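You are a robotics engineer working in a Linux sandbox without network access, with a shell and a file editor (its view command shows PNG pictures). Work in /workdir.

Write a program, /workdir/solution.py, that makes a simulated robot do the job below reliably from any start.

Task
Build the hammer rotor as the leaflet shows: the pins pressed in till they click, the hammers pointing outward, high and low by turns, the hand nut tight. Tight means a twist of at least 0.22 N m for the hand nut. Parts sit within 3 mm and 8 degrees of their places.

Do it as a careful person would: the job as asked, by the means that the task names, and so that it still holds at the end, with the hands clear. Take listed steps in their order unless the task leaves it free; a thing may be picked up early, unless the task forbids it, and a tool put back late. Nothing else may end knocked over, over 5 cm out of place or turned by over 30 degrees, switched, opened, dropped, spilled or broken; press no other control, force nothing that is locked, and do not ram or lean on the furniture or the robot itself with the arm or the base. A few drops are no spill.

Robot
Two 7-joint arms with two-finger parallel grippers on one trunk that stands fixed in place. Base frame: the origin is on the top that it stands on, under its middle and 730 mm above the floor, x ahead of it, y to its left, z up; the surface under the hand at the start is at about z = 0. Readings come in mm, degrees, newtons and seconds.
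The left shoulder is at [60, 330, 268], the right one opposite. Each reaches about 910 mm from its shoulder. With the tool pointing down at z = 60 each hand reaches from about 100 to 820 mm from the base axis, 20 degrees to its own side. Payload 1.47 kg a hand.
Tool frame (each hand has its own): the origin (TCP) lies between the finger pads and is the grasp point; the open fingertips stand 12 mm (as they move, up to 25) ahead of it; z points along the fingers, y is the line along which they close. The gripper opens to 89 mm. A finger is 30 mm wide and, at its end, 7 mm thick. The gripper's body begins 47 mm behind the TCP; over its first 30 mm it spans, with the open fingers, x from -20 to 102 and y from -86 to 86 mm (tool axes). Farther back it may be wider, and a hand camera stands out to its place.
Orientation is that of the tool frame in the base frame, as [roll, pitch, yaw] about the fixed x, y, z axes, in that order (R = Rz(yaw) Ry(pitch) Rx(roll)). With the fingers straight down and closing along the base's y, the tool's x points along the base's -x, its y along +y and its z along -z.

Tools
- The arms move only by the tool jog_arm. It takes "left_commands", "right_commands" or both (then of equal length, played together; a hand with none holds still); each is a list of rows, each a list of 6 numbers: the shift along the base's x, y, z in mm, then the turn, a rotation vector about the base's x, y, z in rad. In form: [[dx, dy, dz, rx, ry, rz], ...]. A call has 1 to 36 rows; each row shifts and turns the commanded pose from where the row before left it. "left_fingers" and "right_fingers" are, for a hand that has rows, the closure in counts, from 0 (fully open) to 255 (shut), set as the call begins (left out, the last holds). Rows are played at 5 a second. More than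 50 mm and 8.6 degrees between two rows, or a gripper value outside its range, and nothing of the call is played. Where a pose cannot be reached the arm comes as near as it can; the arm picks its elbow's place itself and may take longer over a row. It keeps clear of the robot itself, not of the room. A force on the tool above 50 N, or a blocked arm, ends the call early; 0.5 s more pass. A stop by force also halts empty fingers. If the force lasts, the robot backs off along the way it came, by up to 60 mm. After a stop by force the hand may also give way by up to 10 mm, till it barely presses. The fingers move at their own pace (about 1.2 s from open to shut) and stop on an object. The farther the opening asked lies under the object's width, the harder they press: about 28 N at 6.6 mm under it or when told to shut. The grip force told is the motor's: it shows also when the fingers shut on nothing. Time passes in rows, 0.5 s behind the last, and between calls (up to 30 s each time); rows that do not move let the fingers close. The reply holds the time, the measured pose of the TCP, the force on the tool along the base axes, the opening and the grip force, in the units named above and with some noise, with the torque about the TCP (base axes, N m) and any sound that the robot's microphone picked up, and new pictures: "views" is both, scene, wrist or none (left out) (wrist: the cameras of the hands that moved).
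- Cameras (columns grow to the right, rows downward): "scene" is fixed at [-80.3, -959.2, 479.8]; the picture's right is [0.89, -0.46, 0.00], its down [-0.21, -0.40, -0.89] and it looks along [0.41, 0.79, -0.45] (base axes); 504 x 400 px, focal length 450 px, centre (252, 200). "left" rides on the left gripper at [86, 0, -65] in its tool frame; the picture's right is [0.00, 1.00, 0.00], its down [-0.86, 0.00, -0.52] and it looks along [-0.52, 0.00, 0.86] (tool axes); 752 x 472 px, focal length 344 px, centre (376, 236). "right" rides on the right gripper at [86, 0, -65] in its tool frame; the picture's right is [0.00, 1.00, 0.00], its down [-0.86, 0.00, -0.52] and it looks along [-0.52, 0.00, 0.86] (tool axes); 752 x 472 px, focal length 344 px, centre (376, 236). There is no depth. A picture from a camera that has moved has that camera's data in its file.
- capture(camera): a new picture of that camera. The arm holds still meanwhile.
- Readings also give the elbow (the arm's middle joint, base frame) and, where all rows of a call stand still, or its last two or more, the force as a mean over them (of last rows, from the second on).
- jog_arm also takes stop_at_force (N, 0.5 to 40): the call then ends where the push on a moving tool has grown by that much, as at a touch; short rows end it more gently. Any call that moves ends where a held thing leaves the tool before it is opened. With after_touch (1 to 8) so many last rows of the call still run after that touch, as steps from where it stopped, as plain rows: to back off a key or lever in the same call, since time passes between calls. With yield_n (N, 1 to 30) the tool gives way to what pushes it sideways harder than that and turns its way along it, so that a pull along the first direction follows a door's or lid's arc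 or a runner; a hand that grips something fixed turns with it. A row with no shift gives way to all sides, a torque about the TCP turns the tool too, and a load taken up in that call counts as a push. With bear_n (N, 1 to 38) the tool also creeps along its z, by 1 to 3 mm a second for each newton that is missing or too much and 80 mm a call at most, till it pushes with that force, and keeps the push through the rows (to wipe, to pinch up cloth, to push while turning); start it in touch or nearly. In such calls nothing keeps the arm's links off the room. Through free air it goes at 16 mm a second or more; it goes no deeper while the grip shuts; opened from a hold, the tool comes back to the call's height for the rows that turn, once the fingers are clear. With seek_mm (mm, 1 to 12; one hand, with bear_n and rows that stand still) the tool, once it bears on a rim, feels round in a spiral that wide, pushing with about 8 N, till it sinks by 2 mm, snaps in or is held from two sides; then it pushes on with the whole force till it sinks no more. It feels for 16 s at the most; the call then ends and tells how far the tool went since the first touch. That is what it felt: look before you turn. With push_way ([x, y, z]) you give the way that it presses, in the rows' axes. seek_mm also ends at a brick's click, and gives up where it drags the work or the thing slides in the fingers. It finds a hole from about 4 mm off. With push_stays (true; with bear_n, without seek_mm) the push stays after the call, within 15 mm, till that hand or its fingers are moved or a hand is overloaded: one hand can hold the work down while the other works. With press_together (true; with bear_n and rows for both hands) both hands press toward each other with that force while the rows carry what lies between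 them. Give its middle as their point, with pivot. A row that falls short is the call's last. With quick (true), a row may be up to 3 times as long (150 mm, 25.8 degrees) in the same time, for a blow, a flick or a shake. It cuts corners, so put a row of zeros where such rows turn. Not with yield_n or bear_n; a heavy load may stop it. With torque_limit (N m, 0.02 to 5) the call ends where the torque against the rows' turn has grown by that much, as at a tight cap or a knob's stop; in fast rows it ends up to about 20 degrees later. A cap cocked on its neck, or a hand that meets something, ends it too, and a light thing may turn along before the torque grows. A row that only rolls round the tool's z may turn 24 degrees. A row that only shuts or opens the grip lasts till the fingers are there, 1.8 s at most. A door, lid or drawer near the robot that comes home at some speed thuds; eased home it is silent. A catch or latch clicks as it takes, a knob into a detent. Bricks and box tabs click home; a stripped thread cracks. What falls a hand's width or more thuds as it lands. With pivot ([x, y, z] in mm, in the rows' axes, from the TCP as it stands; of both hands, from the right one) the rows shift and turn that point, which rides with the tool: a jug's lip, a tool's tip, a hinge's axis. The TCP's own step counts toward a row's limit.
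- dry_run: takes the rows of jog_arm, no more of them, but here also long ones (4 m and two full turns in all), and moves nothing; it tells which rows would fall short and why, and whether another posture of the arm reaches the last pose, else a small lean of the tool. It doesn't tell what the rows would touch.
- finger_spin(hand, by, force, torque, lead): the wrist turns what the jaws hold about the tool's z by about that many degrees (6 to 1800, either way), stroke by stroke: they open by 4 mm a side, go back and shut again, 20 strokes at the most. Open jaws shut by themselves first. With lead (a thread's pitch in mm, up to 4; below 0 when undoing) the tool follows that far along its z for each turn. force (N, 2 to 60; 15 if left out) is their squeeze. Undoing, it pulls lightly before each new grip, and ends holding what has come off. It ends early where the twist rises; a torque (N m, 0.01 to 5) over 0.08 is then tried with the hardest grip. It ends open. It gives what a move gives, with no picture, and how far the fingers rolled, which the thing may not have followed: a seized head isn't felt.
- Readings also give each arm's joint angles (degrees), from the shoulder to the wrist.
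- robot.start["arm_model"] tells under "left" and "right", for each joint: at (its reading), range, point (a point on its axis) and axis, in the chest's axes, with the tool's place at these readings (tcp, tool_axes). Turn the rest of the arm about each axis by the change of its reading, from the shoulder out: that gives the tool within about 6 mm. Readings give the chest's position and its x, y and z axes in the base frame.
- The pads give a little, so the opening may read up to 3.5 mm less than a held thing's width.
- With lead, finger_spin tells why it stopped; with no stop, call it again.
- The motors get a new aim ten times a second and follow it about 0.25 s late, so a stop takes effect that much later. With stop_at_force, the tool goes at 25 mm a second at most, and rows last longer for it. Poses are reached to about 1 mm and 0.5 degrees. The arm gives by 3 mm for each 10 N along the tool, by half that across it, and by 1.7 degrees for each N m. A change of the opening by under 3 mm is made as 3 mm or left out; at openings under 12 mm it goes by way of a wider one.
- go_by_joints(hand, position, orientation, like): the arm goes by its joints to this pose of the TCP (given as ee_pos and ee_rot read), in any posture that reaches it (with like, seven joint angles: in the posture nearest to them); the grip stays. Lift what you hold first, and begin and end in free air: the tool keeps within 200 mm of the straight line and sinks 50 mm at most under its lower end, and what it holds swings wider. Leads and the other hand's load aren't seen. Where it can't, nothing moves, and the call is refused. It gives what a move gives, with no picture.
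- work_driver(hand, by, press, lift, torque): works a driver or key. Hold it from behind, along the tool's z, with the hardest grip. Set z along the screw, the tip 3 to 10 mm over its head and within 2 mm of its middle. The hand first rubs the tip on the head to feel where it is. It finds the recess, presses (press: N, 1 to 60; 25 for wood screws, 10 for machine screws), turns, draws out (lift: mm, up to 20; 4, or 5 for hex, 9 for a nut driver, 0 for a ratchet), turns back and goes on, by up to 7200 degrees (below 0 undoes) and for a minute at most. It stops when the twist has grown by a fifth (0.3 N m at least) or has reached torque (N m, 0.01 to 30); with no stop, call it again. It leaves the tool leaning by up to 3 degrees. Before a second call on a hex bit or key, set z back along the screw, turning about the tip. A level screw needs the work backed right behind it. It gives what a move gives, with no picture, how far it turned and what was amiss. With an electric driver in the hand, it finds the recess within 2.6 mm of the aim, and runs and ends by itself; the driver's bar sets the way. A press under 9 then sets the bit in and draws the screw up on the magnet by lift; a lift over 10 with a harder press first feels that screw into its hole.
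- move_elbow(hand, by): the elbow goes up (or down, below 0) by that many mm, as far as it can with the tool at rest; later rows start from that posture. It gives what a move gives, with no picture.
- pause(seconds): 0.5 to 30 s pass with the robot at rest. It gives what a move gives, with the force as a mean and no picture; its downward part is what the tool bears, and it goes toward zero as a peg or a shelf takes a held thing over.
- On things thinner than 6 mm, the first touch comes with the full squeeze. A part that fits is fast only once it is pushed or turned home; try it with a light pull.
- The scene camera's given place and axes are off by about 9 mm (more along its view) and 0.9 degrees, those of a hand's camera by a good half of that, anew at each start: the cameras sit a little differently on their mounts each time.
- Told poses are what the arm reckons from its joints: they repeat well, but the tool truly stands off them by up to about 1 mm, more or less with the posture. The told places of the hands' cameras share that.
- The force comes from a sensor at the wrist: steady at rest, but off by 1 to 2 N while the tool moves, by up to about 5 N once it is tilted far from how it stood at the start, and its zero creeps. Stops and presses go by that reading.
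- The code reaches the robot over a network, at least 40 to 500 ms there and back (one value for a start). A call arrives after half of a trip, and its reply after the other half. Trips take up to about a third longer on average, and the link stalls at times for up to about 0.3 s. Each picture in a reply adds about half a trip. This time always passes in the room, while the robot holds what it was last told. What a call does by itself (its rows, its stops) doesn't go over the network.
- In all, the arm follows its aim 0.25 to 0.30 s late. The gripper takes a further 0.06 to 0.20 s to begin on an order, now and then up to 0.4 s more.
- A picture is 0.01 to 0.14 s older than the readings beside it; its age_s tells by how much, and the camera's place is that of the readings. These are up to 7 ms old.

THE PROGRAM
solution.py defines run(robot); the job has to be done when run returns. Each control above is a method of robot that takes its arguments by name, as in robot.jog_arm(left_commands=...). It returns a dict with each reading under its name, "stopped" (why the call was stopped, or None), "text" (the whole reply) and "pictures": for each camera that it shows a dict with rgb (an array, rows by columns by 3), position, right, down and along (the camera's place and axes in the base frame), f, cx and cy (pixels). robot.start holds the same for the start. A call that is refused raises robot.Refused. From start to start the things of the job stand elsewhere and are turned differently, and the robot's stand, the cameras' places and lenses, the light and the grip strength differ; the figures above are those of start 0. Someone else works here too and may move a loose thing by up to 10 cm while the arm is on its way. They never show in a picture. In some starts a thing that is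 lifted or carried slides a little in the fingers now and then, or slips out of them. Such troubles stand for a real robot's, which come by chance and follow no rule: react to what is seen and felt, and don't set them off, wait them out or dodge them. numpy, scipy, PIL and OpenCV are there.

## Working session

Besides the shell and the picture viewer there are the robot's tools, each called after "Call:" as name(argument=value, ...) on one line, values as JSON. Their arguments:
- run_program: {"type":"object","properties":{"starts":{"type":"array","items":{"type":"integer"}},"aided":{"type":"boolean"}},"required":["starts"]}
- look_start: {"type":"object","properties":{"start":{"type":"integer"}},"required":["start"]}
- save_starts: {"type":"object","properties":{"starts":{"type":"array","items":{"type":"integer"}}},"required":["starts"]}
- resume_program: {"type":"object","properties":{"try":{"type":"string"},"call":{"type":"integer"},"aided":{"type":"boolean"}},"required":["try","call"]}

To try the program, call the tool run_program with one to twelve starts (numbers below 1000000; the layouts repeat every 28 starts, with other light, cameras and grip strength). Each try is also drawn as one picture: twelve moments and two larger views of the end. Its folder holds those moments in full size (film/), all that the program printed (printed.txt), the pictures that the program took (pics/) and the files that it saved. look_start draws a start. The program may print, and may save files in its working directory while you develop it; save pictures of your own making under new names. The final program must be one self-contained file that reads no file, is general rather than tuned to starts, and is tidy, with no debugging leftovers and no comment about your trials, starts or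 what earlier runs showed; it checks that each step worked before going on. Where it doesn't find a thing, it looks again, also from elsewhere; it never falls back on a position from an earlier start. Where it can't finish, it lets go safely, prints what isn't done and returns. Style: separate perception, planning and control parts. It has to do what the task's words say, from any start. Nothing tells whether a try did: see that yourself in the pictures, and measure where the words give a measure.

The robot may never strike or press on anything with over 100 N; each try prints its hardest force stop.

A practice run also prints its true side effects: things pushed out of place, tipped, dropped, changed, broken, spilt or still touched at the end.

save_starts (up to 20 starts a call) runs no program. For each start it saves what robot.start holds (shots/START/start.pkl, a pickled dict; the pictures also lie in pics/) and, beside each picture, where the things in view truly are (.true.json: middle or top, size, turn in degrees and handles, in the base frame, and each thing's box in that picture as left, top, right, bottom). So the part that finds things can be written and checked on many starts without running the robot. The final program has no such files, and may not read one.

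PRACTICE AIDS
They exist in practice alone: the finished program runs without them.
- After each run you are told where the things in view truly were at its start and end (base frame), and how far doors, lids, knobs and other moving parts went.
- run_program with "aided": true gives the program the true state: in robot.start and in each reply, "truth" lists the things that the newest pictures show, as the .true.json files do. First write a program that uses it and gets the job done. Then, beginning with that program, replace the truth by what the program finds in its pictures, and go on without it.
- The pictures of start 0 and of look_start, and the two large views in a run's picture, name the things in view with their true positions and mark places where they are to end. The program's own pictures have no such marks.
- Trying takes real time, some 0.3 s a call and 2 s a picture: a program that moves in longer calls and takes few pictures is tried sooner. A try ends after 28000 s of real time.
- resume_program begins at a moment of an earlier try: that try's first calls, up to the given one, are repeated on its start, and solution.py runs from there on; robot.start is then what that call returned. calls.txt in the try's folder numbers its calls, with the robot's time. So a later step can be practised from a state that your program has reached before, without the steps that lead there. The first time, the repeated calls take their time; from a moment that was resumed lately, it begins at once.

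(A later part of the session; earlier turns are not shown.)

```bash
cd /workdir && ./lg 018 | cut -c1-260 | head -24; ./lg 016 | cut -c1-300 | sed -n '1,5p;20,27p'; ./lg 014 | cut -c1-200| tail -32 | grep -v views
```

```text
1 t784 {right 1 f115} [386.9 -169.7 122.7] [180.0 -0.3 121.4] F [-0.2 -0.1 -0.2] T [0.02 -0.03 0.0] w 49.3 0.1 ez540  | 
2 t785 pause {seconds: 0.5} [386.9 -169.7 122.7] [180.0 -0.3 121.4] F [-0.2 -0.2 -0.1] T [0.03 -0.03 0.0] w 49.3 0.0 ez540  | 
3 t787 {right 1 f160} [386.9 -169.7 122.7] [180.0 -0.3 121.4] F [0.0 -0.1 -0.1] T [-0.01 -0.05 -0.01] w 39.2 21.9 ez540  | 
4 t788 pause {seconds: 0.5} [386.9 -169.7 122.8] [180.0 -0.3 121.4] F [-0.2 -0.1 0.0] T [0.0 -0.04 0.04] w 39.2 21.7 ez540  | 
5 t789 {right 1 f178} [386.9 -169.7 122.8] [180.0 -0.3 121.5] F [-0.5 -0.2 0.2] T [0.05 -0.01 -0.02] w 39.2 27.8 ez540  | 
6 t790 pause {seconds: 0.5} [386.9 -169.7 122.8] [180.0 -0.3 121.5] F [0.0 -0.2 0.0] T [0.03 -0.03 -0.01] w 39.2 27.7 ez540  | 
7 t791 {right 1 f195} [386.9 -169.7 122.8] [180.0 -0.3 121.5] F [-0.1 -0.2 0.1] T [-0.01 -0.01 0.03] w 39.2 27.6 ez540  | 
8 t792 pause {seconds: 0.5} [386.9 -169.7 122.8] [-180.0 -0.3 121.6] F [-0.8 -0.3 0.2] T [0.06 -0.04 0.03] w 38.8 27.5 ez540  | 
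9 t793 {right 1 f212} [386.9 -169.7 122.8] [-180.0 -0.3 121.6] F [0.0 -0.2 0.0] T [-0.01 -0.11 0.13] w 38.8 28.3 ez540  | 
10 t794 pause {seconds: 0.5} [386.9 -169.7 122.8] [-180.0 -0.3 121.6] F [0.2 -0.2 -0.2] T [-0.01 -0.1 0.15] w 38.8 26.8 ez540  | 
11 t795 {right 1 f229} [386.9 -169.7 122.8] [-179.9 -0.3 121.6] F [-0.2 -0.1 0.2] T [0.01 -0.05 0.11] w 38.8 27.4 ez540  | 
12 t796 pause {seconds: 0.5} [386.9 -169.7 122.8] [-179.9 -0.3 121.6] F [0.0 -0.2 0.1] T [0.02 0.04 0.1] w 38.8 27.0 ez541  | 
## opening 9
13 t798 {right 7} [386.9 -169.7 122.8] [-179.8 -0.3 121.6] F [0.4 0.1 0.1] T [-0.01 0.04 0.09] w 38.8 27.1 ez540  | 
14 t800 {right 4} [386.9 -169.7 122.8] [-179.8 -0.4 119.3] F [0.7 -0.2 -0.2] T [-0.01 -0.14 0.36] w 38.8 27.5 ez543  | 
15 t801 {right 4} [386.8 -169.7 122.8] [-179.8 -0.4 116.4] F [-0.1 -0.5 0.1] T [0.05 -0.06 0.48] w 38.8 27.4 ez544  | 
16 t802 {right 4} [386.7 -169.7 122.8] [-179.7 -0.4 113.4] F [0.4 -0.2 -0.2] T [0.0 -0.11 0.36] w 38.8 27.8 ez544  | 
17 t803 {right 1 views: wrist} [386.7 -169.7 122.8] [-179.7 -0.4 113.3] F [-0.4 0.0 0.1] T [0.05 0.04 0.26] w 38.8 27.6 ez544  | 
## [( hub [386.0 -169.0 53.0] -73.0 0) ( nut [386.0 -169.0 103.0] -49.0 0)]
18 t805 {right 7 bear_n: 10} [386.7 -169.7 122.6] [-179.6 -0.4 113.2] F [-3.6 -3.0 8.1] T [0.03 0.0 0.22] w 38.8 27.4 ez544  | 
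19 t807 {right 4 bear_n: 10} [386.7 -169.4 122.2] [-179.7 -0.2 110.5] F [-4.9 -3.9 10.7] T [-0.02 0.0 0.45] w 39.2 28.4 ez545  | 
20 t808 {right 4 bear_n: 10} [386.7 -169.2 121.8] [-179.9 -0.6 107.9] F [-4.9 -4.1 11.0] T [-0.06 0.06 0.38] w 39.5 27.8 ez545  | 
21 t810 {right 4 bear_n: 10} [386.6 -168.7 120.9] [-180.0 -0.3 104.7] F [-4.6 -4.0 10.8] T [-0.02 0.05 0.25] w 39.5 28.2 ez546  | 
22 t810 {right 1 views: wrist} [386.6 -168.7 120.9] [180.0 -0.4 104.6] F [-4.6 -3.9 10.8] T [-0.03 0.06 0.21] w 39.5 28.2 ez546  | 
## roll -14.801231088371868
1 t706 {right 1} [386.3 -169.3 131.8] [179.8 0.0 41.0] F [-0.3 0.1 0.1] T [-0.07 -0.07 0.02] w 38.8 27.6 ez558  | 
2 t707 {right 1} [386.4 -169.2 131.7] [179.9 0.1 21.1] F [-2.6 -2.2 1.5] T [-0.31 -0.19 0.05] w 38.8 27.3 ez559  | 
## lead rows ok
3 t709 {right 7 torque_limit: 0.08 f255} [386.5 -169.3 131.3] [-180.0 0.3 -113.7] F [1.1 -0.4 -0.2] T [0.12 0.16 0.05] w 38.8 28.3 ez564  | 
total 1274.8950756465124
13 t750 {right 13 f115} [386.8 -168.9 126.0] [180.0 0.1 166.2] F [-0.4 -0.5 -0.4] T [0.09 -0.06 0.0] w 48.3 0.1 ez523  | 
14 t756 {right 13 torque_limit: 0.08 f255} [386.4 -169.0 125.8] [-179.9 0.1 -114.0] F [0.0 -0.5 -0.4] T [0.08 -0.01 0.01] w 39.9 27.9 ez564  | 
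total 1555.0938445581405
15 t759 {right 13 f115} [386.1 -168.9 125.7] [-179.9 0.1 166.4] F [-0.5 -0.2 -0.1] T [0.03 -0.07 0.0] w 48.6 0.0 ez526  | 
16 t765 {right 13 torque_limit: 0.08 f255} [386.4 -169.2 124.1] [-179.9 -0.1 -114.1] F [-1.6 -2.9 0.8] T [0.05 -0.03 0.02] w 38.8 26.8 ez564  | 
total 1835.3926134697685
17 t768 {right 13 f115} [386.1 -168.5 123.7] [-179.9 0.1 166.2] F [-0.3 -0.2 -0.4] T [0.04 -0.06 0.0] w 48.6 0.0 ez528  | 
348 t678 {right 13} [386.0 -168.6 145.4] [-179.7 0.1 10.8] F [-0.2 -0.3 -0.4] T [0.05 -0.03 0.01] w 33.9 28.3 ez559  | 
##   held [-1.4  -0.29  1.29] [-0.21 -1.08  0.  ] 0.69 77
##   rotor [0.08 0.94 0.  ] -0.4 0.54 434
== mark 349 over washer
target [ 385.97 -168.65  114.9 ] 15.599999999999994
350 t680 {right 3 stop_at_force: 6} [386.2 -168.6 134.9] [179.9 -0.3 10.8] F [-0.1 -0.3 -0.3] T [0.04 -0.01 0.01] w 33.9 27.8 ez561  | 
351 t683 {right 11 stop_at_force: 7} [386.1 -168.8 115.8] [179.9 -0.3 10.8] F [0.0 -0.1 0.8] T [0.02 0.01 0.0] w 33.9 27.6 ez563 STOP | stopped in row 11 (right hand): asked force
##   rest [ 0.13 -0.15  0.9 ] False
352 t684 {right 1 f129} [386.1 -168.8 115.7] [179.9 -0.3 10.8] F [-0.2 -0.2 0.1] T [0.04 -0.03 0.0] w 43.8 0.1 ez563  | 
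353 t685 {right 2} [385.8 -168.7 144.6] [-180.0 -0.4 10.8] F [-0.3 -0.2 -0.2] T [0.04 -0.06 0.0] w 43.8 0.0 ez560  | 
##   placed [-0.67 -0.04 -0.55] [ 0.15 -1.56  3.6 ] 0.63 69
== mark 354 done washer
356 t690 {right 12 f95} [493.4 -531.9 106.3] [180.0 0.2 -28.8] F [-0.3 -0.5 -0.2] T [0.08 -0.04 0.01] w 55.6 0.0 ez529  | 
## hand nut right hover [ 0.74 -0.1   0.  ] 0.73 89
358 t695 {right 18 stop_at_force: 6} [494.0 -532.1 35.8] [179.9 0.3 -29.7] F [-0.2 -0.3 0.0] T [0.05 -0.05 0.01] w 55.6 0.1 ez499  | 
359 t696 {right 1 f255} [494.1 -531.9 36.0] [179.9 0.3 -29.7] F [-0.2 -0.1 0.0] T [0.01 -0.03 0.01] w 38.8 28.3 ez501  | 
inhand [ 0.1 -0.5 20. ] [ 0.  0. 21.]
360 t698 {right 4} [493.8 -531.5 66.2] [179.9 0.3 -29.6] F [-0.1 -0.1 -0.3] T [0.02 -0.02 0.01] w 38.8 27.9 ez515  | 
362 t702 {right 14} [385.3 -168.5 150.5] [180.0 -0.1 40.5] F [0.0 -0.2 -0.6] T [0.03 -0.01 0.01] w 38.8 28.1 ez555  | 
##   held [-2.39  0.    2.03] [ 0.07 -1.04  0.01] 0.68 88
##   rotor [ 0.32 -0.16  0.  ] 0.17 0.53 484
== mark 363 over hand nut
target [ 386.7  -168.83  123.  ] 11.599999999999994
364 t704 {right 3 stop_at_force: 6} [386.8 -169.5 139.1] [179.9 -0.1 40.9] F [0.0 -0.5 -0.2] T [0.07 0.01 0.01] w 38.8 27.8 ez558  | 
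365 t705 {right 9 stop_at_force: 7} [386.2 -169.3 132.0] [179.9 0.0 41.0] F [-0.2 -0.2 0.0] T [0.0 -0.04 0.0] w 38.8 28.1 ez558 STOP | stopped in row 6 (right hand): asked force
##   rest [-0.5  -0.47  9.  ] False
== mark 365 nut on
== mark 365 end
```

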